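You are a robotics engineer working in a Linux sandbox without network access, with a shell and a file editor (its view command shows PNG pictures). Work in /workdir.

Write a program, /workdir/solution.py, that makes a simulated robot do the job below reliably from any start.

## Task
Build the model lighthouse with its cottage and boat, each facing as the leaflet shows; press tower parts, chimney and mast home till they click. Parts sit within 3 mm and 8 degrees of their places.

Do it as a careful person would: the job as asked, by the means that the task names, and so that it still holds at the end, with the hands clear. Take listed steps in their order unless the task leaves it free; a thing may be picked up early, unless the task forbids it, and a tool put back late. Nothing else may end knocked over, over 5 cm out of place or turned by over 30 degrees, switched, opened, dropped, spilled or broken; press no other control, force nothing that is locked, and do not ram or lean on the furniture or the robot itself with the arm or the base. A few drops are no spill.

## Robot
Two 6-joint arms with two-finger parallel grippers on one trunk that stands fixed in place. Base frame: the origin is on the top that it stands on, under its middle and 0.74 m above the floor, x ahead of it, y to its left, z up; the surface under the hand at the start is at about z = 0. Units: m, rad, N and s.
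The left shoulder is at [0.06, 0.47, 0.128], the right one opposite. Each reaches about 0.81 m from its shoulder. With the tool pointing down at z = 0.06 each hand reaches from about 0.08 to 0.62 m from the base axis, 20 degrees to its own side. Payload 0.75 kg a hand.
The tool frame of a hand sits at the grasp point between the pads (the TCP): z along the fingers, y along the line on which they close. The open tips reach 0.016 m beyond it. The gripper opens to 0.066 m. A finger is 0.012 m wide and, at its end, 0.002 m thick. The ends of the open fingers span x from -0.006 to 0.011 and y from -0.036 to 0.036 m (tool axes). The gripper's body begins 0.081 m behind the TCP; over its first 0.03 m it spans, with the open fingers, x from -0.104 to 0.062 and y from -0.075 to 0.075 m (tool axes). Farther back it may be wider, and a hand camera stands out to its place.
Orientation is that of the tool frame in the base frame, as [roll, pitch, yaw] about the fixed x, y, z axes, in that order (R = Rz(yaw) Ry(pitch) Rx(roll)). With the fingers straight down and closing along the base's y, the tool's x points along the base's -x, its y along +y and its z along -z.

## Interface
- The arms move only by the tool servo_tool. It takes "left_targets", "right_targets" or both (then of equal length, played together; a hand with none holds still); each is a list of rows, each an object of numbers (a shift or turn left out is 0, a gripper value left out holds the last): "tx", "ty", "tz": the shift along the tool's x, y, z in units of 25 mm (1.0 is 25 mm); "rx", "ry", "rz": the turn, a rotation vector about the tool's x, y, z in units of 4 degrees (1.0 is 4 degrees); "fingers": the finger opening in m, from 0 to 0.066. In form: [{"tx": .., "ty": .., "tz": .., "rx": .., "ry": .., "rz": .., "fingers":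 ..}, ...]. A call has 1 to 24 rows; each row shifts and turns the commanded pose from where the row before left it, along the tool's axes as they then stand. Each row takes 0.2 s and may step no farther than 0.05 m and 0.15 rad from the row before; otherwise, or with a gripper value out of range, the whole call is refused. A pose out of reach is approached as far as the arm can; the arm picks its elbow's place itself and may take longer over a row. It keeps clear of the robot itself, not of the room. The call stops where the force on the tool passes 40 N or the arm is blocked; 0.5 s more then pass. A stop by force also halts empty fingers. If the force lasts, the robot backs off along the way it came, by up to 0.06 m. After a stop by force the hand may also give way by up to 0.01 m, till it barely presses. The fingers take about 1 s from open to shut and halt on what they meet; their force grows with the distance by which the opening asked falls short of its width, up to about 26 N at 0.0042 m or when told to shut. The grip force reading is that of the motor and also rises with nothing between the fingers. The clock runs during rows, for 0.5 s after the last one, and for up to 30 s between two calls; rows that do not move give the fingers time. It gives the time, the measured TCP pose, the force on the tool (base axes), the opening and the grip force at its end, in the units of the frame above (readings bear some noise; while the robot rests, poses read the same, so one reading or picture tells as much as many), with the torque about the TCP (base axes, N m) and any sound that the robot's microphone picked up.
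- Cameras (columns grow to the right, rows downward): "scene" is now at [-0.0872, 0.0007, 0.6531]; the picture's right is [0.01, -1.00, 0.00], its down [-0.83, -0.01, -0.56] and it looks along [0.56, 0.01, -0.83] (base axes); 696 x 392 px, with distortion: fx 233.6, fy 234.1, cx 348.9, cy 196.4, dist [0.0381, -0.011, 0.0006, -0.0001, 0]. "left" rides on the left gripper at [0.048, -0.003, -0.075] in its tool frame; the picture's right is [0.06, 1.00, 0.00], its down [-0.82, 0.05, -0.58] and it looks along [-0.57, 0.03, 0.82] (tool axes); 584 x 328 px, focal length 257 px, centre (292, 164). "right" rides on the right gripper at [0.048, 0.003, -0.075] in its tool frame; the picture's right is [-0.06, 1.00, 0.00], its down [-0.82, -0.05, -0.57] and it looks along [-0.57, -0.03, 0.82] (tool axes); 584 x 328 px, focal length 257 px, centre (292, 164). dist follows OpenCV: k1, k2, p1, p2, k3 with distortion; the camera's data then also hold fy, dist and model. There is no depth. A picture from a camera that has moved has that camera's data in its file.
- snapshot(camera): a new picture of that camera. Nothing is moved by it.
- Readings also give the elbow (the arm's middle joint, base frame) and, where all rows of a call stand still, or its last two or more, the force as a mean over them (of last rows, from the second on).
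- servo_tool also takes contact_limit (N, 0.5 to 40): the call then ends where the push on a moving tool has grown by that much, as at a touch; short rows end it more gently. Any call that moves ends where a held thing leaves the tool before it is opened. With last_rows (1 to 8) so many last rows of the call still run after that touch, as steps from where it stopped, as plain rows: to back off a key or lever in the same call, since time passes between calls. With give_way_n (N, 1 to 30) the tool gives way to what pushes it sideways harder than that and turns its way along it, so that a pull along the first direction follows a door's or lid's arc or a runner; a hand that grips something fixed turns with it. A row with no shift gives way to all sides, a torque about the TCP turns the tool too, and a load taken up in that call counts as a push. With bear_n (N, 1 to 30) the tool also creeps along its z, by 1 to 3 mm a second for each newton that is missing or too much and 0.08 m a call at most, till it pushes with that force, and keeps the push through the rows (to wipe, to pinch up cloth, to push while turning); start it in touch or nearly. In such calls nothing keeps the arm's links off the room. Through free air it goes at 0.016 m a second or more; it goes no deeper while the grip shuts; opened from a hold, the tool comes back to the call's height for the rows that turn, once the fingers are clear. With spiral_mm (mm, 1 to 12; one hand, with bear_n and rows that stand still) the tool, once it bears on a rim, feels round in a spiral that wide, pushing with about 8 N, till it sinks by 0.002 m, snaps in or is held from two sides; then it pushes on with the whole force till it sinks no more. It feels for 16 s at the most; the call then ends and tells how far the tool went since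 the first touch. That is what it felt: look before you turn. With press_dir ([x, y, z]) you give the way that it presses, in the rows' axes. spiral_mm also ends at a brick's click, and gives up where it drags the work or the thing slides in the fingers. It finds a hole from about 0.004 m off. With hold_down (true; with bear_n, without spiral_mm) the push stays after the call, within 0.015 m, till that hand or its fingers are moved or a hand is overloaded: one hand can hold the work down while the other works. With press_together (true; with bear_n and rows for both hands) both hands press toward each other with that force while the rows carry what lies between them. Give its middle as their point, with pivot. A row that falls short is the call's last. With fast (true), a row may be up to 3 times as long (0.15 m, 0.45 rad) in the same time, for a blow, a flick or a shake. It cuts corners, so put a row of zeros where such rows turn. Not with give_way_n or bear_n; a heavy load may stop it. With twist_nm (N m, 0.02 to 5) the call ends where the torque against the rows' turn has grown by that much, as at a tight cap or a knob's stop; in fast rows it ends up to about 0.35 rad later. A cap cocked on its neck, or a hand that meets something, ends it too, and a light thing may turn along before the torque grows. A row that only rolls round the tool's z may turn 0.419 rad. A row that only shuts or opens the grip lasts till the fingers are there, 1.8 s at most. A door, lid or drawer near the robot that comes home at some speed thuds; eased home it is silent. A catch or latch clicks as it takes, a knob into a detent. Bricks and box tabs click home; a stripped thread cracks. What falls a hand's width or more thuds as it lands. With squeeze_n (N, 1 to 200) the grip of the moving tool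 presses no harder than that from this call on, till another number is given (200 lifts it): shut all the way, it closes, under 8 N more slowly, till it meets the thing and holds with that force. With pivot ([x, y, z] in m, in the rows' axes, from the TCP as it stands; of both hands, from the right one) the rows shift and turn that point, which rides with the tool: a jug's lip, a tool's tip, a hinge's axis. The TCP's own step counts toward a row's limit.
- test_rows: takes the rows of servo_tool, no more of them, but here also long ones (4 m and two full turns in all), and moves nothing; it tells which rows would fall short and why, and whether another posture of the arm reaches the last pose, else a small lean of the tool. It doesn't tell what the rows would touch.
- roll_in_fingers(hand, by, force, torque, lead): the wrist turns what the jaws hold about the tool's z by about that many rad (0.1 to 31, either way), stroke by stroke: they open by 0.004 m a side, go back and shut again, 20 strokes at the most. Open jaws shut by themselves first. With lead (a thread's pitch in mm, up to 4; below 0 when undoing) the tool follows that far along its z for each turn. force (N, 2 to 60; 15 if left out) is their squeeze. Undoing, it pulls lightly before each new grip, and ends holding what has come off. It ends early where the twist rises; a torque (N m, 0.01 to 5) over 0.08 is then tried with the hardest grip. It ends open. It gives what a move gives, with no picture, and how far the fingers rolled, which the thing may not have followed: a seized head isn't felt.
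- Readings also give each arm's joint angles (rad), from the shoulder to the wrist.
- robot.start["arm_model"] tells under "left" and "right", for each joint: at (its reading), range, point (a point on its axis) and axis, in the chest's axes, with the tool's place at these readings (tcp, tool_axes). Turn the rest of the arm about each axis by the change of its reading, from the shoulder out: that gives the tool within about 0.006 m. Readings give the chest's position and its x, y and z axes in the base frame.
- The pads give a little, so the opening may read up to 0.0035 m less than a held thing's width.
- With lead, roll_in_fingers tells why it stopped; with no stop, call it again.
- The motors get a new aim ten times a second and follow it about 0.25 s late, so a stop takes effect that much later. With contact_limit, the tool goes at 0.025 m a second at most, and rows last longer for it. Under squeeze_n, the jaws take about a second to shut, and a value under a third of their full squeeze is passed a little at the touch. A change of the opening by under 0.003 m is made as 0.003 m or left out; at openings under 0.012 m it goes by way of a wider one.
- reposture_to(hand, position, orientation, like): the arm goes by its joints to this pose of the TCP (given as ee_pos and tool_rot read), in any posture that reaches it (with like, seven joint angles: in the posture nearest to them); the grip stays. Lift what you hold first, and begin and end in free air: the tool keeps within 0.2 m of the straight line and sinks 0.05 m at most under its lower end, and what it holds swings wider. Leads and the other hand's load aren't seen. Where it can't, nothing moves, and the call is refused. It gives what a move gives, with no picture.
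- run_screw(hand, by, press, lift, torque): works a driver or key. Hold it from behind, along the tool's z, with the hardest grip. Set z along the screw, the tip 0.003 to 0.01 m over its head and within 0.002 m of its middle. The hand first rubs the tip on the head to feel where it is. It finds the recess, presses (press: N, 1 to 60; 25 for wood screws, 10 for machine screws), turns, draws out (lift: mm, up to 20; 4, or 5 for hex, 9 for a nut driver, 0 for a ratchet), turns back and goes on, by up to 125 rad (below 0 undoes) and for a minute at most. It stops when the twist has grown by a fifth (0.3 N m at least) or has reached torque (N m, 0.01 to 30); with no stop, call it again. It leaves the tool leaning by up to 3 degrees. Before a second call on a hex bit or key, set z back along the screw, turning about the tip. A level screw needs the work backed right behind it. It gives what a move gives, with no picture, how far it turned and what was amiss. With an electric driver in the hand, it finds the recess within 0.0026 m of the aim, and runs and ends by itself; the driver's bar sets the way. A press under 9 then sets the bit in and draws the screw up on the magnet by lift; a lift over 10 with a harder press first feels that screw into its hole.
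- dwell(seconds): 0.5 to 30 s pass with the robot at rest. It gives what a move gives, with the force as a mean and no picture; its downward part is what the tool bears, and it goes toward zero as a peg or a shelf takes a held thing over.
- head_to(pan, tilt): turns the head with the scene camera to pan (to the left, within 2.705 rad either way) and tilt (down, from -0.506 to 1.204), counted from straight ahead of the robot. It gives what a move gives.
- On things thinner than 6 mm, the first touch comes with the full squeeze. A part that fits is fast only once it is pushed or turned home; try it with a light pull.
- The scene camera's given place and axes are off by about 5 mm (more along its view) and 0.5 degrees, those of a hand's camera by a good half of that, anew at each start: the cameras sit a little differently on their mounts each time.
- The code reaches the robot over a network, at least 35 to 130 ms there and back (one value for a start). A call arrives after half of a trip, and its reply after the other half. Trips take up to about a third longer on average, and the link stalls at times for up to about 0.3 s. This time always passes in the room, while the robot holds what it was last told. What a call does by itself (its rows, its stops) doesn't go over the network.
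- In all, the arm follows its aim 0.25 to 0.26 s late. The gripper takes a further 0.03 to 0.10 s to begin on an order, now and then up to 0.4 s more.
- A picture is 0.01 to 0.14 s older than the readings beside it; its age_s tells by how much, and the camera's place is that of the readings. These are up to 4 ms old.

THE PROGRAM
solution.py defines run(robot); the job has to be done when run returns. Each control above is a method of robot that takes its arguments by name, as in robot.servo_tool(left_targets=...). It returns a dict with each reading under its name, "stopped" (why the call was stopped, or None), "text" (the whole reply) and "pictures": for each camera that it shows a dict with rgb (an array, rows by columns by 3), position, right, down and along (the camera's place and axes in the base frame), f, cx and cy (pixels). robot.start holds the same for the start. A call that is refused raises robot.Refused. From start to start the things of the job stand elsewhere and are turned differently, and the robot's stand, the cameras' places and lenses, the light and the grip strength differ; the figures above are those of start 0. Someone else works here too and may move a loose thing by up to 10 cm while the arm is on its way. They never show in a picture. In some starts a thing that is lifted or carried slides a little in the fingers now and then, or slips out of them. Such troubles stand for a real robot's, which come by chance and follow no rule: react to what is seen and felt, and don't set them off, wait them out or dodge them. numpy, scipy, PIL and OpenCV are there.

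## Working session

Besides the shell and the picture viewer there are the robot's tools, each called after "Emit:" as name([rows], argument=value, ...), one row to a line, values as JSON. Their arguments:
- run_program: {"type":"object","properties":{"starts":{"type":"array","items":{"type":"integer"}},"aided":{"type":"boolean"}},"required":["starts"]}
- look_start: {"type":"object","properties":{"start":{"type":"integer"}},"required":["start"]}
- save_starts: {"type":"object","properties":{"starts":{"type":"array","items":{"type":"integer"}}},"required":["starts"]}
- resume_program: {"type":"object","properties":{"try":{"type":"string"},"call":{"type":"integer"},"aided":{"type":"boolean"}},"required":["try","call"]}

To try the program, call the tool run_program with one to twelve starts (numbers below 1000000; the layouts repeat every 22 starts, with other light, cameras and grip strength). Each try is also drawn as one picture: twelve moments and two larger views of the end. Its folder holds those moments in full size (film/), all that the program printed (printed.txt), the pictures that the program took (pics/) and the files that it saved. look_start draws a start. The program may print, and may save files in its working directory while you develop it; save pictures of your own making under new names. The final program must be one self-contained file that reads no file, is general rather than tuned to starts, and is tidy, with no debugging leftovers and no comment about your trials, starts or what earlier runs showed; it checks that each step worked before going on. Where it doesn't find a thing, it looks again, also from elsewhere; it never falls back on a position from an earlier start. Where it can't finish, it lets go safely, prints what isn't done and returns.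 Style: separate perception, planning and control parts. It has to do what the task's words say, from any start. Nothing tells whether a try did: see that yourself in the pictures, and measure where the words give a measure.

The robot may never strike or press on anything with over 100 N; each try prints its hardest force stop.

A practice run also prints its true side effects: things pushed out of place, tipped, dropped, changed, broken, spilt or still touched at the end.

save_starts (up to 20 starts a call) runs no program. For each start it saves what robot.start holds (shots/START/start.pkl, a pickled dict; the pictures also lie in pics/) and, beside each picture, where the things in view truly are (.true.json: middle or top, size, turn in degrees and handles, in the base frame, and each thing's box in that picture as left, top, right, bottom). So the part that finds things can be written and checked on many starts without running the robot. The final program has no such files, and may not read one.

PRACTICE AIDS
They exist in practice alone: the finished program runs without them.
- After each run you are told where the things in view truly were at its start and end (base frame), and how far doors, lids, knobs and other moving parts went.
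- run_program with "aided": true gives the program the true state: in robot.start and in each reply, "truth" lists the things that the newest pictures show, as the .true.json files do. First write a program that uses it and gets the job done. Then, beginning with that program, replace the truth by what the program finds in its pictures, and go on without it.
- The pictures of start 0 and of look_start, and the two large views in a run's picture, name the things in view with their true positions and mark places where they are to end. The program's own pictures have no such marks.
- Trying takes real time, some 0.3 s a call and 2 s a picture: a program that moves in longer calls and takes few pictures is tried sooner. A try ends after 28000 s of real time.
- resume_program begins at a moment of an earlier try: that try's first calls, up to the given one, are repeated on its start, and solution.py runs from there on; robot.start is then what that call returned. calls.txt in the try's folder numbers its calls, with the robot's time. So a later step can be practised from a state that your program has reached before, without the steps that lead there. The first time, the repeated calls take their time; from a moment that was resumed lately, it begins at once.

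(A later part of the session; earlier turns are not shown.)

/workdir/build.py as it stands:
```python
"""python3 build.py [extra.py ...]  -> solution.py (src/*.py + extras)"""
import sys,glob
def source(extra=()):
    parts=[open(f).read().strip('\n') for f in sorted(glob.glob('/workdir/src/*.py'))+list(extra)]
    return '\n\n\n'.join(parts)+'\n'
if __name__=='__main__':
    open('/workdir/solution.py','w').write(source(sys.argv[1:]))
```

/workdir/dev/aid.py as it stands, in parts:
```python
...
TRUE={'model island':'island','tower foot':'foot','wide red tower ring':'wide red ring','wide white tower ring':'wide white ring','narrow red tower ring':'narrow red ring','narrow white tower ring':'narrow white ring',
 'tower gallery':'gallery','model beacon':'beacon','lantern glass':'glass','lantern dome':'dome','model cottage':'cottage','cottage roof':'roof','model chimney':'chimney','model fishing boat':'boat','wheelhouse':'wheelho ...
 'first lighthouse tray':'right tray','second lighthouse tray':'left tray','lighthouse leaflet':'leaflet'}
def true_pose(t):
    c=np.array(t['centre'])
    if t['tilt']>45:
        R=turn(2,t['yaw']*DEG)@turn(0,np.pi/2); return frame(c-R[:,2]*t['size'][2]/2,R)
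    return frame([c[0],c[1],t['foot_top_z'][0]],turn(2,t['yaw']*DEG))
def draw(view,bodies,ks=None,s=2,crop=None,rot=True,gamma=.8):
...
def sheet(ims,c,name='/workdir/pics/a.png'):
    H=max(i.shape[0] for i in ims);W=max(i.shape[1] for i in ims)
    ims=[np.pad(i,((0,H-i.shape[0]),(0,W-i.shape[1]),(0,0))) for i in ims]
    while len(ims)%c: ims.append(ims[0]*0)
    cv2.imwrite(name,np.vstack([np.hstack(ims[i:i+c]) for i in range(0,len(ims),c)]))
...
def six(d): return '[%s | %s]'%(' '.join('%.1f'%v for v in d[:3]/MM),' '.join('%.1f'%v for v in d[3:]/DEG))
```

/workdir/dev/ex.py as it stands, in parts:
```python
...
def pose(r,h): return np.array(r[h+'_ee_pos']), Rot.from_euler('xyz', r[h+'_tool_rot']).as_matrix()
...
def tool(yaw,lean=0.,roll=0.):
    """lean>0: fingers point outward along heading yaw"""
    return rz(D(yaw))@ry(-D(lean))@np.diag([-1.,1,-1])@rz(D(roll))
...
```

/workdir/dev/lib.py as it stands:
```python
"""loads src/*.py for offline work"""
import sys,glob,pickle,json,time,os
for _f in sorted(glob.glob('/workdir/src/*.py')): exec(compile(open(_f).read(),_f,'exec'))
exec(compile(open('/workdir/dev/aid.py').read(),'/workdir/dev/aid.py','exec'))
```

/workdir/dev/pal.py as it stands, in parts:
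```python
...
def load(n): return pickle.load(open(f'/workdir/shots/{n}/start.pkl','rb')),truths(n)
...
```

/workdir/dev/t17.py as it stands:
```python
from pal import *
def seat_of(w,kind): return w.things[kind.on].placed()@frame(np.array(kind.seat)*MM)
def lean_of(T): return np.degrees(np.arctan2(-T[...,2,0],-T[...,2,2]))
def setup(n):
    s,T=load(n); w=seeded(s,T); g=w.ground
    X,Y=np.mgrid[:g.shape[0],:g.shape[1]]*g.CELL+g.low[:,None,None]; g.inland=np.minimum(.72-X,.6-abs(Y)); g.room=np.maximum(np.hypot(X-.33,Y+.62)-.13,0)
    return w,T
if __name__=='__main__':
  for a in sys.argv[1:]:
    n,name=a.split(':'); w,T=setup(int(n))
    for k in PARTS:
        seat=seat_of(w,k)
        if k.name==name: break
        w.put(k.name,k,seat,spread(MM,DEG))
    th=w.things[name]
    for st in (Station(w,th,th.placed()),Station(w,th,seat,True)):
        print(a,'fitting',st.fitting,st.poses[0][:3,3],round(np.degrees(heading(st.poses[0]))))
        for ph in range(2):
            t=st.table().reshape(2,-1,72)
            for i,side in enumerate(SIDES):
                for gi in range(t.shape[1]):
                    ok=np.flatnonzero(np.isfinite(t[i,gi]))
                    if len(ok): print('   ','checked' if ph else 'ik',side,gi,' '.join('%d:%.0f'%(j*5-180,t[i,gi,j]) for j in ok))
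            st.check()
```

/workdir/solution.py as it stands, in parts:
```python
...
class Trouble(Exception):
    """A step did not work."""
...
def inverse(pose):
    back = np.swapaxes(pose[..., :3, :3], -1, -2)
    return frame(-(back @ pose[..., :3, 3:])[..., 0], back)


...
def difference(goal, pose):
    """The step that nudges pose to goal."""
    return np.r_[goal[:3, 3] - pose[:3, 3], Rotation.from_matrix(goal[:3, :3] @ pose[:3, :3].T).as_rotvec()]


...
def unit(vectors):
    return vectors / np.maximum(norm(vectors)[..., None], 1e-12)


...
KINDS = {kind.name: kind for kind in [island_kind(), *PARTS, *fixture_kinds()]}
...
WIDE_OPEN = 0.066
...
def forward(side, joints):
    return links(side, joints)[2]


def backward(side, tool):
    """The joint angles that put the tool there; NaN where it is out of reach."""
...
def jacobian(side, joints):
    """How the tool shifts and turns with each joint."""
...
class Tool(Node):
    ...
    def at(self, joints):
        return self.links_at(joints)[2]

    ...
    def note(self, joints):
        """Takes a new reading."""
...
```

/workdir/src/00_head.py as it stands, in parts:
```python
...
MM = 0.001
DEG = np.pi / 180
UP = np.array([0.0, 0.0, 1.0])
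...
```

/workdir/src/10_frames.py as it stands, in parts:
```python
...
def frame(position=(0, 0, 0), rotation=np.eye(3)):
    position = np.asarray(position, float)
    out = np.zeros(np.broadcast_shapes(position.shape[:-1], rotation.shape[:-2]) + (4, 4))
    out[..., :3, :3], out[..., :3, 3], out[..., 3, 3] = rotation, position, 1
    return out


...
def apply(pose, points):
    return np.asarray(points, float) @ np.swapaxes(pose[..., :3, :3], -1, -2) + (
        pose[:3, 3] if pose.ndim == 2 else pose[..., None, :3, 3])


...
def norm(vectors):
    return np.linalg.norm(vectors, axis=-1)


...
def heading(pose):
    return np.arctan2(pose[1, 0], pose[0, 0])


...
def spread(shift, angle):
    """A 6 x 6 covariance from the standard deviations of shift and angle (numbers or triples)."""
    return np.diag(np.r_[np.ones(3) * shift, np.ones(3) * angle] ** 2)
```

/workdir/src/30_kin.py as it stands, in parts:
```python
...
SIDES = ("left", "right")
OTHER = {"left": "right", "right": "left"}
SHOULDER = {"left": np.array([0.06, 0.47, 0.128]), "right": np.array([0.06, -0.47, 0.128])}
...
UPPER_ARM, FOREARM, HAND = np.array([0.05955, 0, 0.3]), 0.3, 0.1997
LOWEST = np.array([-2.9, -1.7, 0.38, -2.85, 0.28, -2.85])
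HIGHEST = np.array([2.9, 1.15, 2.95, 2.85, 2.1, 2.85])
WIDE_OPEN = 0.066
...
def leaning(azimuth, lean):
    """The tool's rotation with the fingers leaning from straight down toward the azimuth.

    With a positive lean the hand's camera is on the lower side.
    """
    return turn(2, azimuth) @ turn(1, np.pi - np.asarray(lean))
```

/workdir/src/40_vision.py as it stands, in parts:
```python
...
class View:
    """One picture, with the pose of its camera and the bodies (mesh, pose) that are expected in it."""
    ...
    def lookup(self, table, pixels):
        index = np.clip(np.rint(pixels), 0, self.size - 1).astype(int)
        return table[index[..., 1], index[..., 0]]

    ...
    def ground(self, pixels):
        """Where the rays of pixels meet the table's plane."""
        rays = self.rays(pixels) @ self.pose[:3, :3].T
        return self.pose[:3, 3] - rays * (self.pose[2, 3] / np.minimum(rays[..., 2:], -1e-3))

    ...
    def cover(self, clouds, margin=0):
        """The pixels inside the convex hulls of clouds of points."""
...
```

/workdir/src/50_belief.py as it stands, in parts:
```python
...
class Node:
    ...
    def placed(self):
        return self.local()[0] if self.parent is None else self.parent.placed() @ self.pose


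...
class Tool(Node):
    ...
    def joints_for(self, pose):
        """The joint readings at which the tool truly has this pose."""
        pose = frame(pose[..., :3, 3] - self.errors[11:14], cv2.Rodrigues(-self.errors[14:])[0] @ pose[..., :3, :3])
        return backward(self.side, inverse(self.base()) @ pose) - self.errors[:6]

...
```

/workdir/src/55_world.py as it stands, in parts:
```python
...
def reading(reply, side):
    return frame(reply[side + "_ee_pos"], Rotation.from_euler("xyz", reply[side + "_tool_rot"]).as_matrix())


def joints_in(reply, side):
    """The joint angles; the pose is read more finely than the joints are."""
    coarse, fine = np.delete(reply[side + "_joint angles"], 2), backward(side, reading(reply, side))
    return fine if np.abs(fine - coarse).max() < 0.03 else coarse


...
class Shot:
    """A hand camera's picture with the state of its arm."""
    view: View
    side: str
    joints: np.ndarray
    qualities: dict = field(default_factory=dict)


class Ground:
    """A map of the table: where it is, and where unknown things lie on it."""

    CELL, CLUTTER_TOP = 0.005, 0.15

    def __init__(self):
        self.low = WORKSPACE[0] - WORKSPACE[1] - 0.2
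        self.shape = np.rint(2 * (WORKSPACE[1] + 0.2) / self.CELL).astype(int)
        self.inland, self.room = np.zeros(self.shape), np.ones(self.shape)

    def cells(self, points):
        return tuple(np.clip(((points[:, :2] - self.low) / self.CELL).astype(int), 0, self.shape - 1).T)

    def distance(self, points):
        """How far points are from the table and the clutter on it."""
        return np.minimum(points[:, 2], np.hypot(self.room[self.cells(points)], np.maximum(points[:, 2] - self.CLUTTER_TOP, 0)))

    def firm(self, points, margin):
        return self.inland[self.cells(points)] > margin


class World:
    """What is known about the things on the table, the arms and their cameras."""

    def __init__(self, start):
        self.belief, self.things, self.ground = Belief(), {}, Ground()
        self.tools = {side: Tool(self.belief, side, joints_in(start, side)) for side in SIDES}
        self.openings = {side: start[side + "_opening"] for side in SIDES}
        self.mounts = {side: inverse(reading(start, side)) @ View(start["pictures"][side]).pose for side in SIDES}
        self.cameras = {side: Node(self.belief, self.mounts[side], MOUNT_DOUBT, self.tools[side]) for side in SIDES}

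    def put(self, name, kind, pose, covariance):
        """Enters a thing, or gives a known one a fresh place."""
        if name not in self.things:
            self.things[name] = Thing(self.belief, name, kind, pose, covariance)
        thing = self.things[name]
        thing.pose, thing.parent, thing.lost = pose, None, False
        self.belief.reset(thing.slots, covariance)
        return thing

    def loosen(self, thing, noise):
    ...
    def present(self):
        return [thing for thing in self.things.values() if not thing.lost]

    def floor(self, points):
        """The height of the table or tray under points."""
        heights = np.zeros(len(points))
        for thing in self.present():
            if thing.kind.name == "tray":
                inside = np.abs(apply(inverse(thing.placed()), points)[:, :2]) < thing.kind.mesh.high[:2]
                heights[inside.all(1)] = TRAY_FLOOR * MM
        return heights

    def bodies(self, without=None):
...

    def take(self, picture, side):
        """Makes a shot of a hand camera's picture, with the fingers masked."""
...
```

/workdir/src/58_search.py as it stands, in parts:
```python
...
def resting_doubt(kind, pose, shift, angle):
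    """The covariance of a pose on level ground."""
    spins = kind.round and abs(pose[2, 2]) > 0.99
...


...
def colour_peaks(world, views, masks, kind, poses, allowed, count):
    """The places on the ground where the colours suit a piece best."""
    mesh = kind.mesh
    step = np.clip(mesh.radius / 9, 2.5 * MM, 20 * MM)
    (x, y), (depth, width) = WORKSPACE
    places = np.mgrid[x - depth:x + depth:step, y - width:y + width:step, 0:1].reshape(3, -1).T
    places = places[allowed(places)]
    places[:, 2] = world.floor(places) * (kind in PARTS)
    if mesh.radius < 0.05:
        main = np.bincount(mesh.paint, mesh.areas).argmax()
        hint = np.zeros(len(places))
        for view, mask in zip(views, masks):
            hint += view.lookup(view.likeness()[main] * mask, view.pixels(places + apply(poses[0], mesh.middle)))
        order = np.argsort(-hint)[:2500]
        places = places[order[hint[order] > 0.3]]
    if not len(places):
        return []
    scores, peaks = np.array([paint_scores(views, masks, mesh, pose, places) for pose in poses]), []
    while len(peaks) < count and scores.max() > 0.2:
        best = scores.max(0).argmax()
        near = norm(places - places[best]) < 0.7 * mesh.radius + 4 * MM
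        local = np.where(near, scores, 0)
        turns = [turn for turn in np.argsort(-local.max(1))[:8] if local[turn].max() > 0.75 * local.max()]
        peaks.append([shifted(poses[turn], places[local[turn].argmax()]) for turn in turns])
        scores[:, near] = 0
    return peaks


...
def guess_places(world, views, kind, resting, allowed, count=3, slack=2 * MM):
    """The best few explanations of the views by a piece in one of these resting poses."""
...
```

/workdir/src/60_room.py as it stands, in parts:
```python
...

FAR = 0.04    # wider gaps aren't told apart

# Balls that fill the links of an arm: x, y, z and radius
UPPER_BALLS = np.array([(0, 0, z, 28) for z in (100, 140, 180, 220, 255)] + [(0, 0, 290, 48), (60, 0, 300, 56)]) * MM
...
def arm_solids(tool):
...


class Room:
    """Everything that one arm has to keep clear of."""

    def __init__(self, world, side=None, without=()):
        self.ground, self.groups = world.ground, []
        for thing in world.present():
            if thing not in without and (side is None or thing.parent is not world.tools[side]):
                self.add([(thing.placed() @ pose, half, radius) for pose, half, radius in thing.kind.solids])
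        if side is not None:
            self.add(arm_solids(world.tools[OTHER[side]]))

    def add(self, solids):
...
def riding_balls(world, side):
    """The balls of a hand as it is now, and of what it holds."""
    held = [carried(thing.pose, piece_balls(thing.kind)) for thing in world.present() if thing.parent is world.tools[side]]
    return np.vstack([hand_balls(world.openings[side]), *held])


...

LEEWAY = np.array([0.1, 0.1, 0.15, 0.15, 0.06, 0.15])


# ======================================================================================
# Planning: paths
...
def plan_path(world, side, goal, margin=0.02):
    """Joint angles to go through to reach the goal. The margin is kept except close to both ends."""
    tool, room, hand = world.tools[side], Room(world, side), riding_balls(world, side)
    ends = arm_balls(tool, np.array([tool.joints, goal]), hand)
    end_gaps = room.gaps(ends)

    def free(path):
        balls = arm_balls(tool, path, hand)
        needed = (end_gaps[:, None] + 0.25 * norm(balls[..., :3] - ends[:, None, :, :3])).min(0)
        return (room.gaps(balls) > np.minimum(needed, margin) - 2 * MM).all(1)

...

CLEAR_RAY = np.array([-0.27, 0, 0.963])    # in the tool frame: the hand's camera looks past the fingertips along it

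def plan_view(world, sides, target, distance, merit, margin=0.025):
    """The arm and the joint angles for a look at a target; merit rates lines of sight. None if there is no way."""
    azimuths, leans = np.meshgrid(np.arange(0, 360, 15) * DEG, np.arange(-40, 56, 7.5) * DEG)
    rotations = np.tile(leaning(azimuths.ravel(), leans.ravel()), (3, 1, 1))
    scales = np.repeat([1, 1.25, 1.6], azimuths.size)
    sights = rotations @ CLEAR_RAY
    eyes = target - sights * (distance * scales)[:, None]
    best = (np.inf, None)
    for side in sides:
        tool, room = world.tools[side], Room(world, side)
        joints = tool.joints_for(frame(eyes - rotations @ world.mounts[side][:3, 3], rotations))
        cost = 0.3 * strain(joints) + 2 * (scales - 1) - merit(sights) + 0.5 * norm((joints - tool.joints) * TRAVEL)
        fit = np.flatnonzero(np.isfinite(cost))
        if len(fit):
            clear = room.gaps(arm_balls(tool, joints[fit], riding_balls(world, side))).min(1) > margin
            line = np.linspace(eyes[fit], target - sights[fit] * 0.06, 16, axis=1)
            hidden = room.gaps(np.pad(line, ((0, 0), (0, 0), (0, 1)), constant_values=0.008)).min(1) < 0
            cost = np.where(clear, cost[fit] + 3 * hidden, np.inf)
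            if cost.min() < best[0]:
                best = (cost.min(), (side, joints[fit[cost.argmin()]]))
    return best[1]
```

```bash
cd /workdir/dev && cat > t18.py <<'E'
from t17 import *
s,T=load(3); w=World(s); ims=[]
for op in (.066,.0):
    w.openings['left']=op; sh=w.take(s['pictures']['left'],'left'); print(op,sh.view.usable.mean())
    im=draw(sh.view,[],s=1); im[~sh.view.usable[::-1,::-1]]//=2; im[~sh.view.usable[::-1,::-1],2]+=60; ims.append(im)
sheet(ims,2)
w,T=setup(15)
for side,az in (('right',0),('right',90),('left',0)):
    R=leaning(az*DEG,60*DEG); P=frame(np.array([.613,-.017,.046])-R@(PAD-UP*.006),R); print(side,az,w.tools[side].joints_for(P))
E
python3 t18.py
```

```text
0.066 0.6388709071166054
0.0 0.4412013448045439
right 0 [ 0.882  1.085  0.695 -1.06   0.874  1.399]
right 90 [0.458   nan   nan   nan   nan   nan]
left 0 [0.918   nan   nan   nan   nan   nan]
```

View /workdir/pics/a.png

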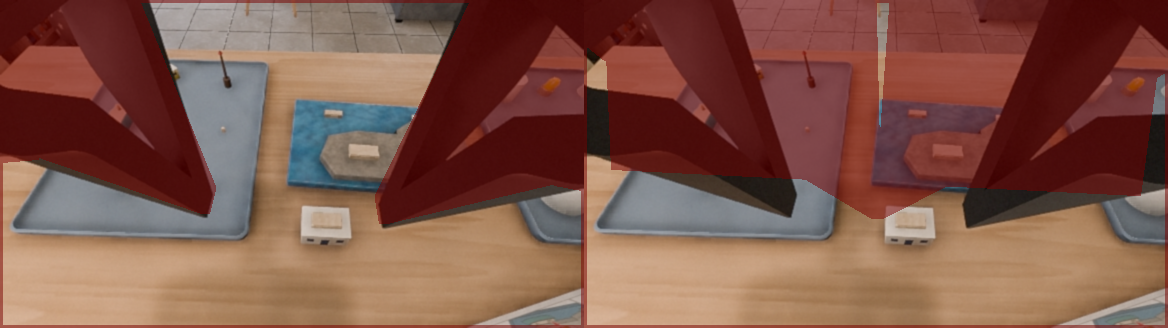

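```bash
cd /workdir/dev && python3 - <<'E'
from pal import *
s,T=load(3)
m=s['arm_model']['left']
for j in (m['joints'] if 'joints' in m else m): print(j if isinstance(j,dict) else (j,m[j]))
print(s.keys())
import glob
S,L=pickle.load(open('/workdir/runs/012_start0/log.pkl','rb'))
print([t['name'] for t in S['truth']])
print({t['name'] for _,_,r in L for t in r.get('truth') or []})
E
ls /workdir/runs/012_start0 | head -20; tail -c 1500 /workdir/runs/012_start0/printed.txt
```

```text
('at', [0.92433, 0.36792, 0.0, 1.10165, 0.00052, 1.68826, 0.91647])
('range', [[-3.05433, 3.05433], [-1.81514, 1.22173], [0.0, 0.0], [0.03491, 3.10669], [-3.05433, 3.05433], [-1.8326, 2.19911], [-3.05433, 3.05433]])
('point', [[0.06, 0.47, -0.048], [0.06, 0.47, 0.0], [0.06, 0.47, 0.0], [0.1585, 0.3395, 0.2585], [0.2784, 0.1807, 0.2787], [0.3383, 0.1013, 0.2889], [0.3372, 0.1026, 0.1841]])
('axis', [[0.0, 0.0, -1.0], [0.7982, 0.6024, 0.0], [0.0, 0.0, 0.0], [0.7982, 0.6024, 0.0], [-0.5993, 0.7941, -0.1011], [0.7982, 0.6024, -0.0005], [0.0102, -0.0126, 0.9999]])
('slides', [False, False, False, False, False, False, False])
('tcp', [0.3363, 0.1038, 0.0891])
('tool_axes', [[-0.9999, 0.007, 0.0095], [0.0071, 0.9999, 0.0125], [-0.0094, 0.0126, -0.9999]])
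dict_keys(['stopped', 'text', 'time', 'left_ee_pos', 'left_tool_rot', 'left_contact_force', 'left_wrist_torque', 'left_opening', 'left_finger_force', 'left_joint angles', 'left_elbow', 'right_ee_pos', 'right_tool_rot', 'right_contact_force', 'right_wrist_torque', 'right_opening', 'right_finger_force', 'right_joint angles', 'right_elbow', 'chest position', 'chest axes', 'head pan, tilt', 'pictures', 'arm_model'])
['model island', 'model beacon', 'model cottage', 'cottage roof', 'model fishing boat', 'wheelhouse', 'tower foot', 'wide red tower ring', 'wide white tower ring', 'narrow red tower ring', 'narrow white tower ring', 'tower gallery', 'lantern glass', 'lantern dome', 'model chimney', 'model mast']
{'tower foot', 'model island', 'lantern glass', 'wheelhouse', 'model beacon', 'narrow white tower ring', 'narrow red tower ring', 'cottage roof', 'model cottage', 'wide red tower ring', 'model fishing boat', 'wide white tower ring', 'tower gallery', 'lantern dome', 'model chimney', 'model mast'}
calls.txt
film
film.png
log.pkl
pics
printed.txt
solution.py
v018.png
v021.png
v023.png
v025.png
v047.png
v050.png
v059.png
v062.png
v064.png
v066.png
v088.png
v091.png
v100.png
0 push     [2.8 4.3 32.9 | 3.4 -2.5 -0.7] lag [ -4  58  20 -13  -5 -12] F [-13.2, -12.5, 30.5] op 0.0452  
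121 push     [3.1 4.4 32.8 | 3.5 -2.7 -0.8] lag [ -4  60  23 -14  -7 -11] F [-12.0, -11.0, 32.8] op 0.0452  
122 push     [3.2 4.4 32.7 | 3.7 -2.8 -0.9] lag [ -5  64  24 -11  -8 -16] F [-13.2, -11.3, 35.1] op 0.0452  
123 push     [3.6 5.0 32.9 | 3.9 -3.0 -1.0] lag [0 0 0 0 0 0] F [-1.8, -1.5, 0.6] op 0.0452 stopped in row 2 (right hand): the force on the tool passed its limit at 48 N (the readings are from after the stop); the commanded pose is now the measured one 
124 push     [3.6 5.0 32.9 | 3.9 -3.0 -1.0] lag [ 0  3  4 -1 -7  2] F [-2.1, -1.8, 2.8] op 0.0452  
125 push     [3.7 4.9 33.0 | 4.0 -3.0 -1.0] lag [  0   6   7  -3 -11   3] F [-1.1, 0.2, 2.7] op 0.0452  
126 push     [3.6 4.9 33.0 | 4.2 -3.2 -1.0] lag [  0  10   7  -2 -11   2] F [1.6, 1.7, 8.7] op 0.0452  
127 push     [3.7 4.9 33.0 | 4.3 -3.3 -1.1] lag [  0  14   8  -1 -13   0] F [0.2, 0.6, 11.0] op 0.0452  
128 push     [3.6 4.8 33.0 | 4.4 -3.5 -1.2] lag [  0  18   9  -1 -15   0] F [-2.6, -0.8, 11.7] op 0.0452  
 look in 129 {'island': 0.77}
   TRUE wide white ring [0.507, -0.074, 0.124] 114.0 0 [0.102, 0.146]
   TRUE island [0.524, -0.008, 0.02] 91.0 0 [0.0, 0.04]
130 open     [3.4 3.7 28.0 | 4.3 -3.2 -1.3] lag [ 2 12  4 -1 -6  0] F [-0.9, -0.2, 4.2] op 0.066  
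 look after 132 {}
   TRUE wide white ring [0.506, -0.074, 0.124] 114.0 0 [0.102, 0.146]
   TRUE island [0.524, -0.008, 0.02] 91.0 0 [0.0, 0.04]
```

```bash
cd /workdir/dev && ls ../runs/015_start3 ../runs/014_start3 | head -20; python3 - <<'E'
from lib import *
out=pickle.load(open('/workdir/runs/015_start3/out.pkl','rb'))
for v in range(4):
    E=np.array([e for s,p,vv,e in out if vv==v]); print(v,len(E))
    print('  rms by step  rad',np.sqrt((E[...,0]**2).mean(0)).round(2),' tan',np.sqrt((E[...,1]**2).mean(0)).round(2),' z',np.sqrt((E[...,2]**2).mean(0)).round(2))
    print('  mean         rad',E[...,0].mean(0).round(2),' tan',E[...,1].mean(0).round(2),' z',E[...,2].mean(0).round(2))
E
```

```text
../runs/014_start3:
calls.txt
film
film.png
pics
printed.txt
solution.py

../runs/015_start3:
calls.txt
film
film.png
out.pkl
pics
printed.txt
solution.py
0 15
  rms by step  rad [1.37 0.66 0.64 0.96 0.4  0.46 0.42 0.61]  tan [1.03 0.87 1.06 1.03 0.77 0.79 0.71 0.76]  z [3.44 3.73 4.03 4.68 2.18 0.61 0.97 0.79]
  mean         rad [-1.09 -0.52  0.32  0.36 -0.15 -0.1   0.2   0.13]  tan [ 0.07  0.16 -0.18 -0.05 -0.2  -0.14  0.13  0.19]  z [-0.65  2.44  3.57  3.3   0.85 -0.05 -0.08  0.45]
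1 15
  rms by step  rad [1.58 0.74 0.96 0.99 0.64 0.5  0.59 0.39]  tan [1.16 1.09 1.12 0.93 0.82 0.91 0.79 0.83]  z [4.3  3.61 4.89 4.69 3.43 1.25 1.06 0.73]
  mean         rad [-1.53 -0.27  0.49  0.49 -0.08  0.14 -0.08  0.03]  tan [-0.09 -0.05 -0.23 -0.2  -0.2   0.03  0.29  0.  ]  z [-2.79  1.07  4.1   3.7   2.4   0.82  0.12  0.48]
2 15
  rms by step  rad [1.46 0.86 1.27 1.13 0.51 0.65 0.74 0.71]  tan [1.8  1.25 0.95 0.81 0.67 0.79 0.96 1.18]  z [3.95 4.72 5.48 2.44 1.03 1.46 0.84 1.39]
  mean         rad [-1.15 -0.44  0.06  0.21  0.09  0.11  0.1   0.09]  tan [-0.1   0.02  0.21  0.39 -0.11 -0.1   0.08 -0.08]  z [ 0.08  3.64  3.58  1.91 -0.12  0.55 -0.03 -0.32]
3 15
  rms by step  rad [1.73 1.04 0.91 0.86 0.72 0.44 0.58 0.5 ]  tan [1.53 1.44 0.91 0.62 0.97 0.56 0.53 0.59]  z [3.92 5.67 5.84 3.86 1.82 1.1  1.44 0.77]
  mean         rad [-1.31 -0.49 -0.16  0.38  0.25  0.09 -0.02  0.06]  tan [ 0.02  0.28  0.3   0.31 -0.29 -0.11 -0.19 -0.07]  z [ 0.03  3.76  4.57  2.87  1.1   0.44 -0.16  0.18]
```

```bash
cd /workdir && python3 - <<'E'
p='/workdir/src/30_kin.py'; s=open(p).read()
s=s.replace("LOWEST = np.array([-2.9, -1.7, 0.38, -2.85, 0.28, -2.85])\nHIGHEST = np.array([2.9, 1.15, 2.95, 2.85, 2.1, 2.85])",
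"LOWEST = np.array([-3.0, -1.75, 0.36, -3.0, 0.25, -3.0])\nHIGHEST = np.array([3.0, 1.2, 3.0, 3.0, 2.15, 3.0])")
open(p,'w').write(s)
p='/workdir/src/60_room.py'; s=open(p).read()
s=s.replace('''

LEEWAY = np.array([0.1, 0.1, 0.15, 0.15, 0.06, 0.15])
''','')
s=s.replace('''FAR = 0.04    # wider gaps aren't told apart
''','''FAR = 0.04    # wider gaps aren't told apart
LEEWAY = np.array([0.1, 0.07, 0.16, 0.2, 0.08, 0.2])    # plans keep so far from the limits of the joints
''')
s=s.replace('''    def __init__(self, world, side=None, without=()):
        self.ground, self.groups = world.ground, []
        for thing in world.present():
            if thing not in without and (side is None or thing.parent is not world.tools[side]):
                self.add([(thing.placed() @ pose, half, radius) for pose, half, radius in thing.kind.solids])
        if side is not None:
            self.add(arm_solids(world.tools[OTHER[side]]))
''','''    def __init__(self, world, without=(), arm=None):
        self.ground, self.groups = world.ground, []
        for thing in world.present():
            if thing not in without:
                self.add([(thing.placed() @ pose, half, radius) for pose, half, radius in thing.kind.solids])
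        if arm is not None:
            self.add(arm_solids(world.tools[arm]))
''')
s=s.replace("for thing in world.present() if thing.parent is world.tools[side]]","for thing in world.held(side)]")
s=s.replace("world.tools[side], Room(world, side), riding_balls(world, side)","world.tools[side], Room(world, world.held(side), OTHER[side]), riding_balls(world, side)")
s=s.replace("tool, room = world.tools[side], Room(world, side)\n","tool, room = world.tools[side], Room(world, world.held(side), OTHER[side] if world.held(OTHER[side]) else None)\n")
s=s.replace("CLEAR_RAY = np.array([-0.27, 0, 0.963])    # in the tool frame: the hand's camera looks past the fingertips along it","CLEAR_RAY = np.array([-0.42, 0, 0.907])    # in the tool frame: along it the hand's camera looks out between open fingertips")
open(p,'w').write(s)

p='/workdir/src/55_world.py'; s=open(p).read()
a=s.index('class Ground:'); b=s.index('class World:')
s=s[:a]+'''class Ground:
    """A map of the table: how far each place is from its edge, and from clutter that lies on it."""

    CELL, CLUTTER_TOP = 0.005, 0.15

    def __init__(self):
        self.low = WORKSPACE[0] - WORKSPACE[1] - 0.2
        self.shape = np.rint(2 * (WORKSPACE[1] + 0.2) / self.CELL).astype(int)
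        self.inland, self.room = np.ones(self.shape), np.ones(self.shape)

    def survey(self, view, things, middle):
        """Maps the table that has these things on it and reaches to the middle."""
        places = np.pad(np.moveaxis(np.indices(self.shape), 0, -1) * self.CELL + self.low, ((0, 0), (0, 0), (0, 1)))
        pixels = view.pixels(places)
        seen = view.lookup(view.usable, pixels)
        known = seen & view.lookup(view.cover([apply(thing.placed(), thing.kind.mesh.hull) for thing in things], 2), pixels)
        tones = view.lookup(view.tones(), pixels) - PALETTE["table"][:3]
        bare = opened(seen & (norm(tones / (0.12, 0.16, 1)) < 1), 3)
        regions = cv2.connectedComponents((bare | known).astype("u1"))[1]
        low = view.lookup(view.cover([apply(thing.placed(), thing.kind.mesh.hull) for thing in things if thing.kind.mesh.high[2] < 0.02]), pixels)
        cells = np.argwhere((regions == regions[self.cells(middle[None])]) & (bare | low))
        table = cv2.fillConvexPoly(np.zeros(self.shape, "u1"), cv2.convexHull(cells[:, ::-1].astype("i4")), 1)
        self.inland = cv2.distanceTransform(table, cv2.DIST_L2, 5) * self.CELL
        own = (np.min([norm(places - SHOULDER[side]) for side in SIDES], 0) < 0.24) | (places[..., 0] < 0.15)
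        clutter = opened((self.inland > 0) & seen & ~bare & ~known & ~own, 13)
        self.room = np.minimum(cv2.distanceTransform((~clutter).astype("u1"), cv2.DIST_L2, 5) * self.CELL, 1)

    def cells(self, points):
        return tuple(np.clip(np.rint((points[:, :2] - self.low) / self.CELL).astype(int), 0, self.shape - 1).T)

    def distance(self, points):
        """How far points are from the table and the clutter on it."""
        return np.minimum(points[:, 2], np.hypot(self.room[self.cells(points)], np.maximum(points[:, 2] - self.CLUTTER_TOP, 0)))

    def firm(self, points, margin):
        return self.inland[self.cells(points)] > margin


def opened(mask, width):
    """The parts of a mask that are at least so many cells wide."""
    return cv2.morphologyEx(mask.astype("u1"), cv2.MORPH_OPEN, cv2.getStructuringElement(cv2.MORPH_ELLIPSE, (width, width))) > 0


'''+s[b:]
s=s.replace('''    def floor(self, points):''','''    def held(self, side):
        return [thing for thing in self.present() if thing.parent is self.tools[side]]

    def floor(self, points):''')
open(p,'w').write(s)
E
cat > dev/t15.py <<'E'
from pal import *
ims=[]
for n in map(int,sys.argv[1:]):
    s,T=load(n); w=World(s); v=View(s['pictures']['scene']); t=time.time(); out=[]
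    for name,c,al in(('leaflet',2,lambda p:p[:,0]<.45),('island',2,lambda p:p[:,0]<9)):
        G=sorted(guess_places(w,[v],KINDS[name],[np.eye(4)],al,c),key=lambda g:-g.score)
        out.append((name,[(round(g.score,2),*g.pose[:2,3].round(3),round(np.degrees(heading(g.pose)))) for g in G]))
        for i,g in enumerate(G[:2 if name=='tray' else 1]): w.put(name+str(i),g.kind,g.pose,spread(MM,DEG))
    print(n,'%.1fs'%(time.time()-t),str(out).replace('np.float64',''))
    ims.append(draw(v,w.bodies(),s=1,crop=(150,110,390,282),rot=False))
sheet(ims,4)
E
cd dev; sed -i 's/np.argsort(-local.max(1))\[:8\]/np.argsort(-local.max(1))[:8 if mesh.radius < 0.05 else None]/' ../src/58_search.py; time python3 t15.py 0 1 2 3 4 5 6 7 8 9 10 11
```

```text
0 6.5s [('leaflet', [((0.65), (0.235), (-0.128), 95), ((0.65), (0.235), (-0.128), 95)]), ('island', [((0.76), (0.526), (-0.025), 91), ((0.2), (0.341), (-0.633), 138)])]
1 8.8s [('leaflet', [((0.79), (0.224), (0.026), 91), ((0.24), (0.221), (0.277), 90)]), ('island', [((0.64), (0.51), (-0.011), 94), ((0.23), (0.328), (-0.613), 95)])]
2 4.5s [('leaflet', [((0.72), (0.242), (0.034), 100), ((0.35), (0.487), (-0.081), -80)]), ('island', [((0.74), (0.522), (-0.053), 84), ((0.21), (0.332), (-0.657), 97)])]
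3 12.8s [('leaflet', [((0.56), (0.211), (-0.105), 105), ((0.55), (0.211), (-0.104), 105)]), ('island', [((0.73), (0.523), (-0.016), 86), ((0.18), (0.324), (-0.609), 92)])]
4 10.9s [('leaflet', [((0.74), (0.211), (-0.084), 79), ((0.47), (0.082), (-0.178), -101)]), ('island', [((0.76), (0.458), (-0.047), -93), ((0.13), (0.368), (0.003), 9)])]
5 9.7s [('leaflet', [((0.74), (0.199), (-0.106), 84), ((0.22), (0.039), (-0.076), -55)]), ('island', [((0.68), (0.512), (-0.016), 90), ((0.19), (0.313), (-0.608), 92)])]
6 12.1s [('leaflet', [((0.67), (0.189), (-0.032), 94), ((0.3), (0.061), (-0.763), -110)]), ('island', [((0.64), (0.511), (0.043), 91), ((0.23), (0.33), (-0.55), 107)])]
7 7.5s [('leaflet', [((0.69), (0.199), (-0.015), 81), ((0.66), (0.199), (-0.016), 81)]), ('island', [((0.6), (0.489), (0.008), 96), ((0.21), (0.31), (-0.587), 95)])]
8 5.4s [('leaflet', [((0.78), (0.223), (-0.028), 84), ((0.24), (0.333), (-0.067), 174)]), ('island', [((0.66), (0.506), (-0.03), 179), ((0.21), (0.428), (-0.029), 180)])]
9 6.7s [('leaflet', [((0.77), (0.237), (0.005), 87), (0.0, (0.06), (-0.1), 180)]), ('island', [((0.66), (0.528), (-0.015), 15), ((0.2), (0.351), (-0.588), -56)])]
10 9.9s [('leaflet', [((0.77), (0.201), (-0.132), 87), ((0.33), (0.08), (-0.211), -95)]), ('island', [((0.63), (0.511), (-0.024), 92), ((0.21), (0.332), (-0.581), -56)])]
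11 12.6s [('leaflet', [((0.67), (0.197), (-0.051), 99), ((0.28), (0.179), (0.063), -81)]), ('island', [((0.78), (0.53), (-0.018), 87), ((0.2), (0.336), (-0.612), 139)])]
real	1m47.942s
user	1m47.686s
sys	0m0.452s
```

View /workdir/pics/a.png

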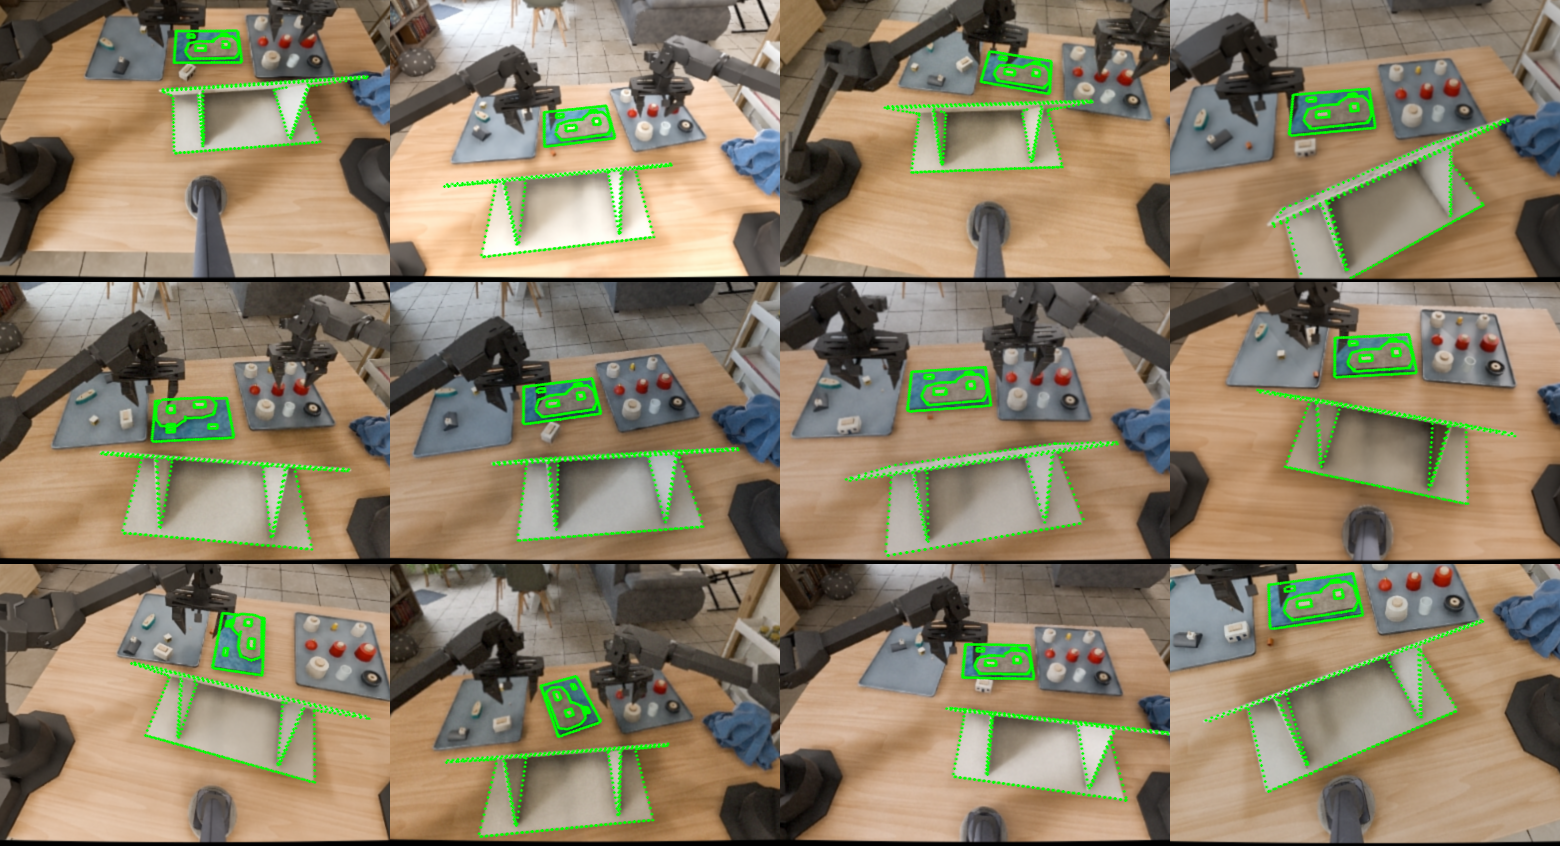

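```bash
cd /workdir && cat > src/70_arm.py <<'E'
# ======================================================================================
# Control: one arm
# ======================================================================================

ROW_SHIFT, ROW_TURN = 0.025, 4 * DEG
LAG_RISING = np.array([3, -8, 0, 8, 7, 8]) * 0.001    # by so much the command leads a joint whose angle grows
LAG_FALLING = np.array([-3, -31, -12, -8, -7, -8]) * 0.001


class Arm:
    """Moves one soft arm, keeping track of the pose that it has been told to take."""

    def __init__(self, robot, world, side):
        self.robot, self.world, self.side, self.tool = robot, world, side, world.tools[side]
        self.command, self.synced = reading(robot.start, side), False
        self.aim = self.tool.joints    # where the joints are meant to be
        self.reply = robot.start

    def digest(self, reply):
        for side in SIDES:
            self.world.tools[side].note(joints_in(reply, side))
            self.world.openings[side] = reply[side + "_opening"]
        self.reply = reply
        if reply["stopped"]:
            self.command, self.synced, self.aim = reading(reply, self.side), False, self.tool.joints
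            raise Trouble(reply["stopped"])

    def send(self, commands, fingers=None):
        """Plays commanded joint angles as rows."""
        poses = forward(self.side, np.array(commands))
        for first in range(0, len(poses), 24):
            rows, last = [], self.command
            for pose in poses[first:first + 24]:
                step = difference(inverse(last) @ pose, np.eye(4)) / np.repeat([ROW_SHIFT, ROW_TURN], 3)
                rows.append(dict(zip(("tx", "ty", "tz", "rx", "ry", "rz"), step.tolist())))
                last = pose
            if fingers is not None:
                rows[0]["fingers"] = float(np.clip(fingers, 0, WIDE_OPEN))
            reply = self.robot.servo_tool(**{self.side + "_targets": rows})
            self.command = last
            self.digest(reply)

    def sync(self, command):
        """Sets the command outright by the robot's own joint move, as rows only ever add to it."""
        pose = forward(self.side, command)
        try:
            reply = self.robot.reposture_to(hand=self.side, position=pose[:3, 3].tolist(), like=np.insert(command, 2, 0).tolist(),
                                            orientation=Rotation.from_matrix(pose[:3, :3]).as_euler("xyz").tolist())
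        except self.robot.Refused:
            return
        self.command, self.synced = pose, True
        self.digest(reply)

    def commanded(self):
        joints = backward(self.side, self.command)
        return joints if np.abs(joints - self.tool.joints).max() < 0.6 else self.tool.joints

    def sweep(self, start, end, pace, eased=False):
        """Commands along the straight line between two sets of joint angles, at most a pace apart."""
        if not np.isfinite(end).all():
            raise Trouble(f"the {self.side} arm can't reach so far")
        count = 1
        while True:
            shares = np.linspace(0, 1, count + 1)
            line = start + (end - start) * (shares - eased * np.sin(2 * np.pi * shares) / 9)[:, None]
            poses = forward(self.side, line)
            steps = np.array([difference(after, before) for before, after in zip(poses, poses[1:])])
            excess = max(norm(steps[:, :3]).max() / pace, norm(steps[:, 3:]).max() / min(6 * pace, 0.14))
            if excess <= 1:
                return list(line[1:])
            count = max(count + 1, int(count * excess))

    def follow(self, path, pace=0.04):
        """Moves through sets of joint angles, leading each joint by what its friction will hold back."""
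        commands, start = [self.commanded()], self.tool.joints
        for end in path:
            lag = np.where(np.abs(end - start) < 0.002, commands[-1] - start, np.where(end > start, LAG_RISING, LAG_FALLING))
            commands += self.sweep(commands[-1], start + lag, 0.03)
            commands += self.sweep(start + lag, end + lag, pace, eased=True)
            start = end
        self.aim = start
        self.send(commands[1:])

    def travel(self, goal):
        """Goes to these joint angles round whatever is in the way."""
        if not np.isfinite(goal).all():
            raise Trouble(f"the {self.side} arm can't reach so far")
        self.follow(plan_path(self.world, self.side, goal))
        self.sync(self.commanded())

    def creep(self, aim, upright=True):
        """A short step that also makes up for most of the error left by the last; its upright part may be left alone."""
        error = self.aim - self.tool.joints
        if not upright:
            matrix = jacobian(self.side, self.tool.joints)
            error = error - np.linalg.solve(matrix, np.r_[UP, 0, 0, 0]) * (matrix[2] @ error)
        commands = self.sweep(self.commanded(), self.commanded() + aim - self.aim + 0.6 * error, 0.005)
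        self.aim = aim
        self.send(commands)

    def error(self):
        """How far the fingertips are from where they are meant to be."""
        return apply(self.tool.placed(), PAD / 2) - apply(self.tool.at(self.aim), PAD / 2)

    def grip(self, opening):
        self.send([self.commanded()] * 2, fingers=opening)

    def shoot(self):
        return self.world.take(self.robot.snapshot(camera=self.side)["pictures"][self.side], self.side)
E
python3 - <<'E'
p='/workdir/src/58_search.py'; s=open(p).read()
s+='''

def footprint(kind, pose):
    return cv2.convexHull(apply(pose, kind.mesh.hull)[:, :2].astype("f4") / MM)


def clashes(guess, thing):
    """Whether a guess takes up the ground that a known thing stands on."""
    if (guess.kind.name == "tray") != (thing.kind.name == "tray") and min(guess.kind.mesh.radius, thing.kind.mesh.radius) < 0.05:
        return False
    a, b = footprint(guess.kind, guess.pose), footprint(thing.kind, thing.placed())
    return cv2.intersectConvexConvex(a, b)[0] > 0.25 * min(cv2.contourArea(a), cv2.contourArea(b))
'''
open(p,'w').write(s)
E
cat > src/80_scout.py <<'E'
# ======================================================================================
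# Control: looking around
# ======================================================================================

HEAD_POSES = ((0, 0.9), (0.3, 0.75), (-0.3, 0.75), (0, 1.15), (0, 0.55))    # pan and tilt
PARKED = np.array([0.0, -0.25, 1.55, 0, 1.3, 0])


def oblique_and_new(earlier, slant=40 * DEG):
    """Rates lines of sight: best are those at a slant and well apart from the earlier ones."""
    def merit(sights):
        apart = np.arccos(np.clip(sights @ np.reshape(earlier, (-1, 3)).T, -1, 1)).min(1, initial=1.2)
        return 3 * apart - ((np.arccos(-sights[:, 2]) - slant) / (18 * DEG)) ** 2
    return merit


class Scout:
    """Takes the cameras where they are needed, and keeps the world up to date."""

    def __init__(self, robot, world, arms):
        self.robot, self.world, self.arms = robot, world, arms

    def park(self, side):
        if np.abs(self.arms[side].tool.joints - PARKED).max() > 0.15:
            self.arms[side].travel(PARKED)

    def call(self, side):
        """Gives an arm the table to itself."""
        if not self.world.held(OTHER[side]):
            self.park(OTHER[side])
        return self.arms[side]

    def overview(self, pan, tilt):
        self.robot.head_to(pan=pan, tilt=tilt)
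        return View(self.robot.snapshot(camera="scene")["pictures"]["scene"])

    def spot(self, view, kind, names, allowed):
        """Looks for large things of one kind in a picture of the whole table."""
        world = self.world
        guesses = guess_places(world, [view], kind, [np.eye(4)], allowed, len(names) + 1)
        for guess in sorted(guesses, key=lambda guess: -guess.score):
            wanted = [name for name in names if not world.knows(name)]
            if wanted and guess.score > 0.38 and not any(clashes(guess, thing) for thing in world.present()):
                world.put(wanted[0], kind, guess.pose, resting_doubt(kind, guess.pose, 10 * MM, 1.5 * DEG))
        return all(map(world.knows, names))

    def survey_table(self):
        """Finds the leaflet's stand, gets the arms out of the picture, and finds the island, the trays and any clutter."""
        world = self.world
        for pose in HEAD_POSES:
            if self.spot(self.overview(*pose), KINDS["leaflet"], ["leaflet"], lambda places: places[:, 0] < 0.45):
                break
        for side in SIDES:
            self.arms[side].sync(world.tools[side].joints + (LAG_RISING + LAG_FALLING) / 2)
            self.park(side)
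        for pose in HEAD_POSES:
            view = self.overview(*pose)
            if not world.knows("island") and not self.spot(view, KINDS["island"], ["island"], in_workspace):
                continue
            complete = self.spot(view, KINDS["tray"], ["first tray", "second tray"], lambda places: world.ground.firm(places, 0.05))
            world.ground.survey(view, world.present(), world.things["island"].placed()[:3, 3])
            if complete:
                return
        if not world.knows("island"):
            raise Trouble("the island isn't to be seen")

    def look(self, arm, things):
        shot = arm.shoot()
        for thing in things:
            self.world.sight(shot, thing)
        return shot

    def visit(self, sides, target, distance, earlier=(), slant=40 * DEG):
        """Takes a hand's camera to a new view of a target; gives the arm, or None."""
        plan = plan_view(self.world, sides, target, distance, oblique_and_new([shot.sight(target) for shot in earlier], slant))
        if plan is None:
            return None
        arm = self.call(plan[0])
        if not self.world.held(arm.side) and self.world.openings[arm.side] < WIDE_OPEN - 0.004:
            arm.grip(WIDE_OPEN)
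        arm.travel(plan[1])
        return arm

    def survey_kit(self):
        """Looks at the island and the trays with both hands, which also shows where the hands truly are."""
        world, shots = self.world, []
        for side in SIDES:
            fixtures = [thing for thing in world.present() if thing.kind.name in ("island", "tray")]
            for thing in fixtures:
                if thing.kind.name == "island" or thing.placed()[1, 3] * SHOULDER[side][1] > 0:
                    earlier = []
                    for _ in range(2):
                        arm = self.visit([side], thing.placed()[:3, 3], 0.28, earlier, 35 * DEG)
                        if arm is not None:
                            earlier.append(self.look(arm, [thing] + [other for other in fixtures if other is not thing]))
                    shots += earlier
        return shots
E
python3 - <<'E'
p='/workdir/src/55_world.py'; s=open(p).read()
s=s.replace('''    qualities: dict = field(default_factory=dict)
''','''    qualities: dict = field(default_factory=dict)

    def sight(self, target):
        return unit(target - self.view.pose[:3, 3])
''')
s=s.replace('''    def held(self, side):''','''    def knows(self, name):
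        return name in self.things and not self.things[name].lost

    def held(self, side):''')
open(p,'w').write(s)
E
cat > dev/x_spy.py <<'E'
exec(open('/workdir/dev/aid.py').read())
import pickle,time
np.set_printoptions(suppress=True, precision=3, linewidth=190)
class Spy:
    """logs every call"""
    def __init__(s,robot):
        s.robot,s.start,s.Refused,s.truth,s.n,s.log=robot,robot.start,robot.Refused,{},0,[]
        s.see(robot.start)
    def see(s,r):
        for t in r.get('truth') or []:
            if t['name'] in TRUE: s.truth[TRUE[t['name']]]=t
    def __getattr__(s,name):
        def call(**kw):
            try: r=getattr(s.robot,name)(**kw)
            except s.Refused as e: print('REFUSED',s.n,name,e); s.log.append((name,kw,None)); raise
            s.n+=1; s.see(r); s.log.append((name,kw,r)); return r
        return call
    def save(s): pickle.dump((s.start,s.log),open('log.pkl','wb'))
E
cat > dev/x4.py <<'E'
def run(robot):
    robot=Spy(robot); t=time.time()
    try:
        w=World(robot.start); A={s:Arm(robot,w,s) for s in SIDES}; S=Scout(robot,w,A)
        S.survey_table(); print({k:(v.pose[:2,3].round(3).tolist(),round(np.degrees(heading(v.pose)))) for k,v in w.things.items()},robot.n,round(time.time()-t))
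        shots=S.survey_kit()
        print([{k[:3]:round(v,2) for k,v in s.qualities.items()} for s in shots])
        print('island error',six(difference(w.things['island'].placed(),true_pose(robot.truth['island']))),robot.n,round(time.time()-t),robot.log[-2][2]['time'])
    finally: robot.save()
E
python3 build.py dev/x_spy.py dev/x4.py && python3 -c "exec(open('solution.py').read()); print(forward('right',PARKED))"
```

```text
[[-0.857  0.     0.516  0.435]
 [ 0.     1.     0.    -0.47 ]
 [-0.516  0.    -0.857  0.343]
 [ 0.     0.     0.     1.   ]]
```

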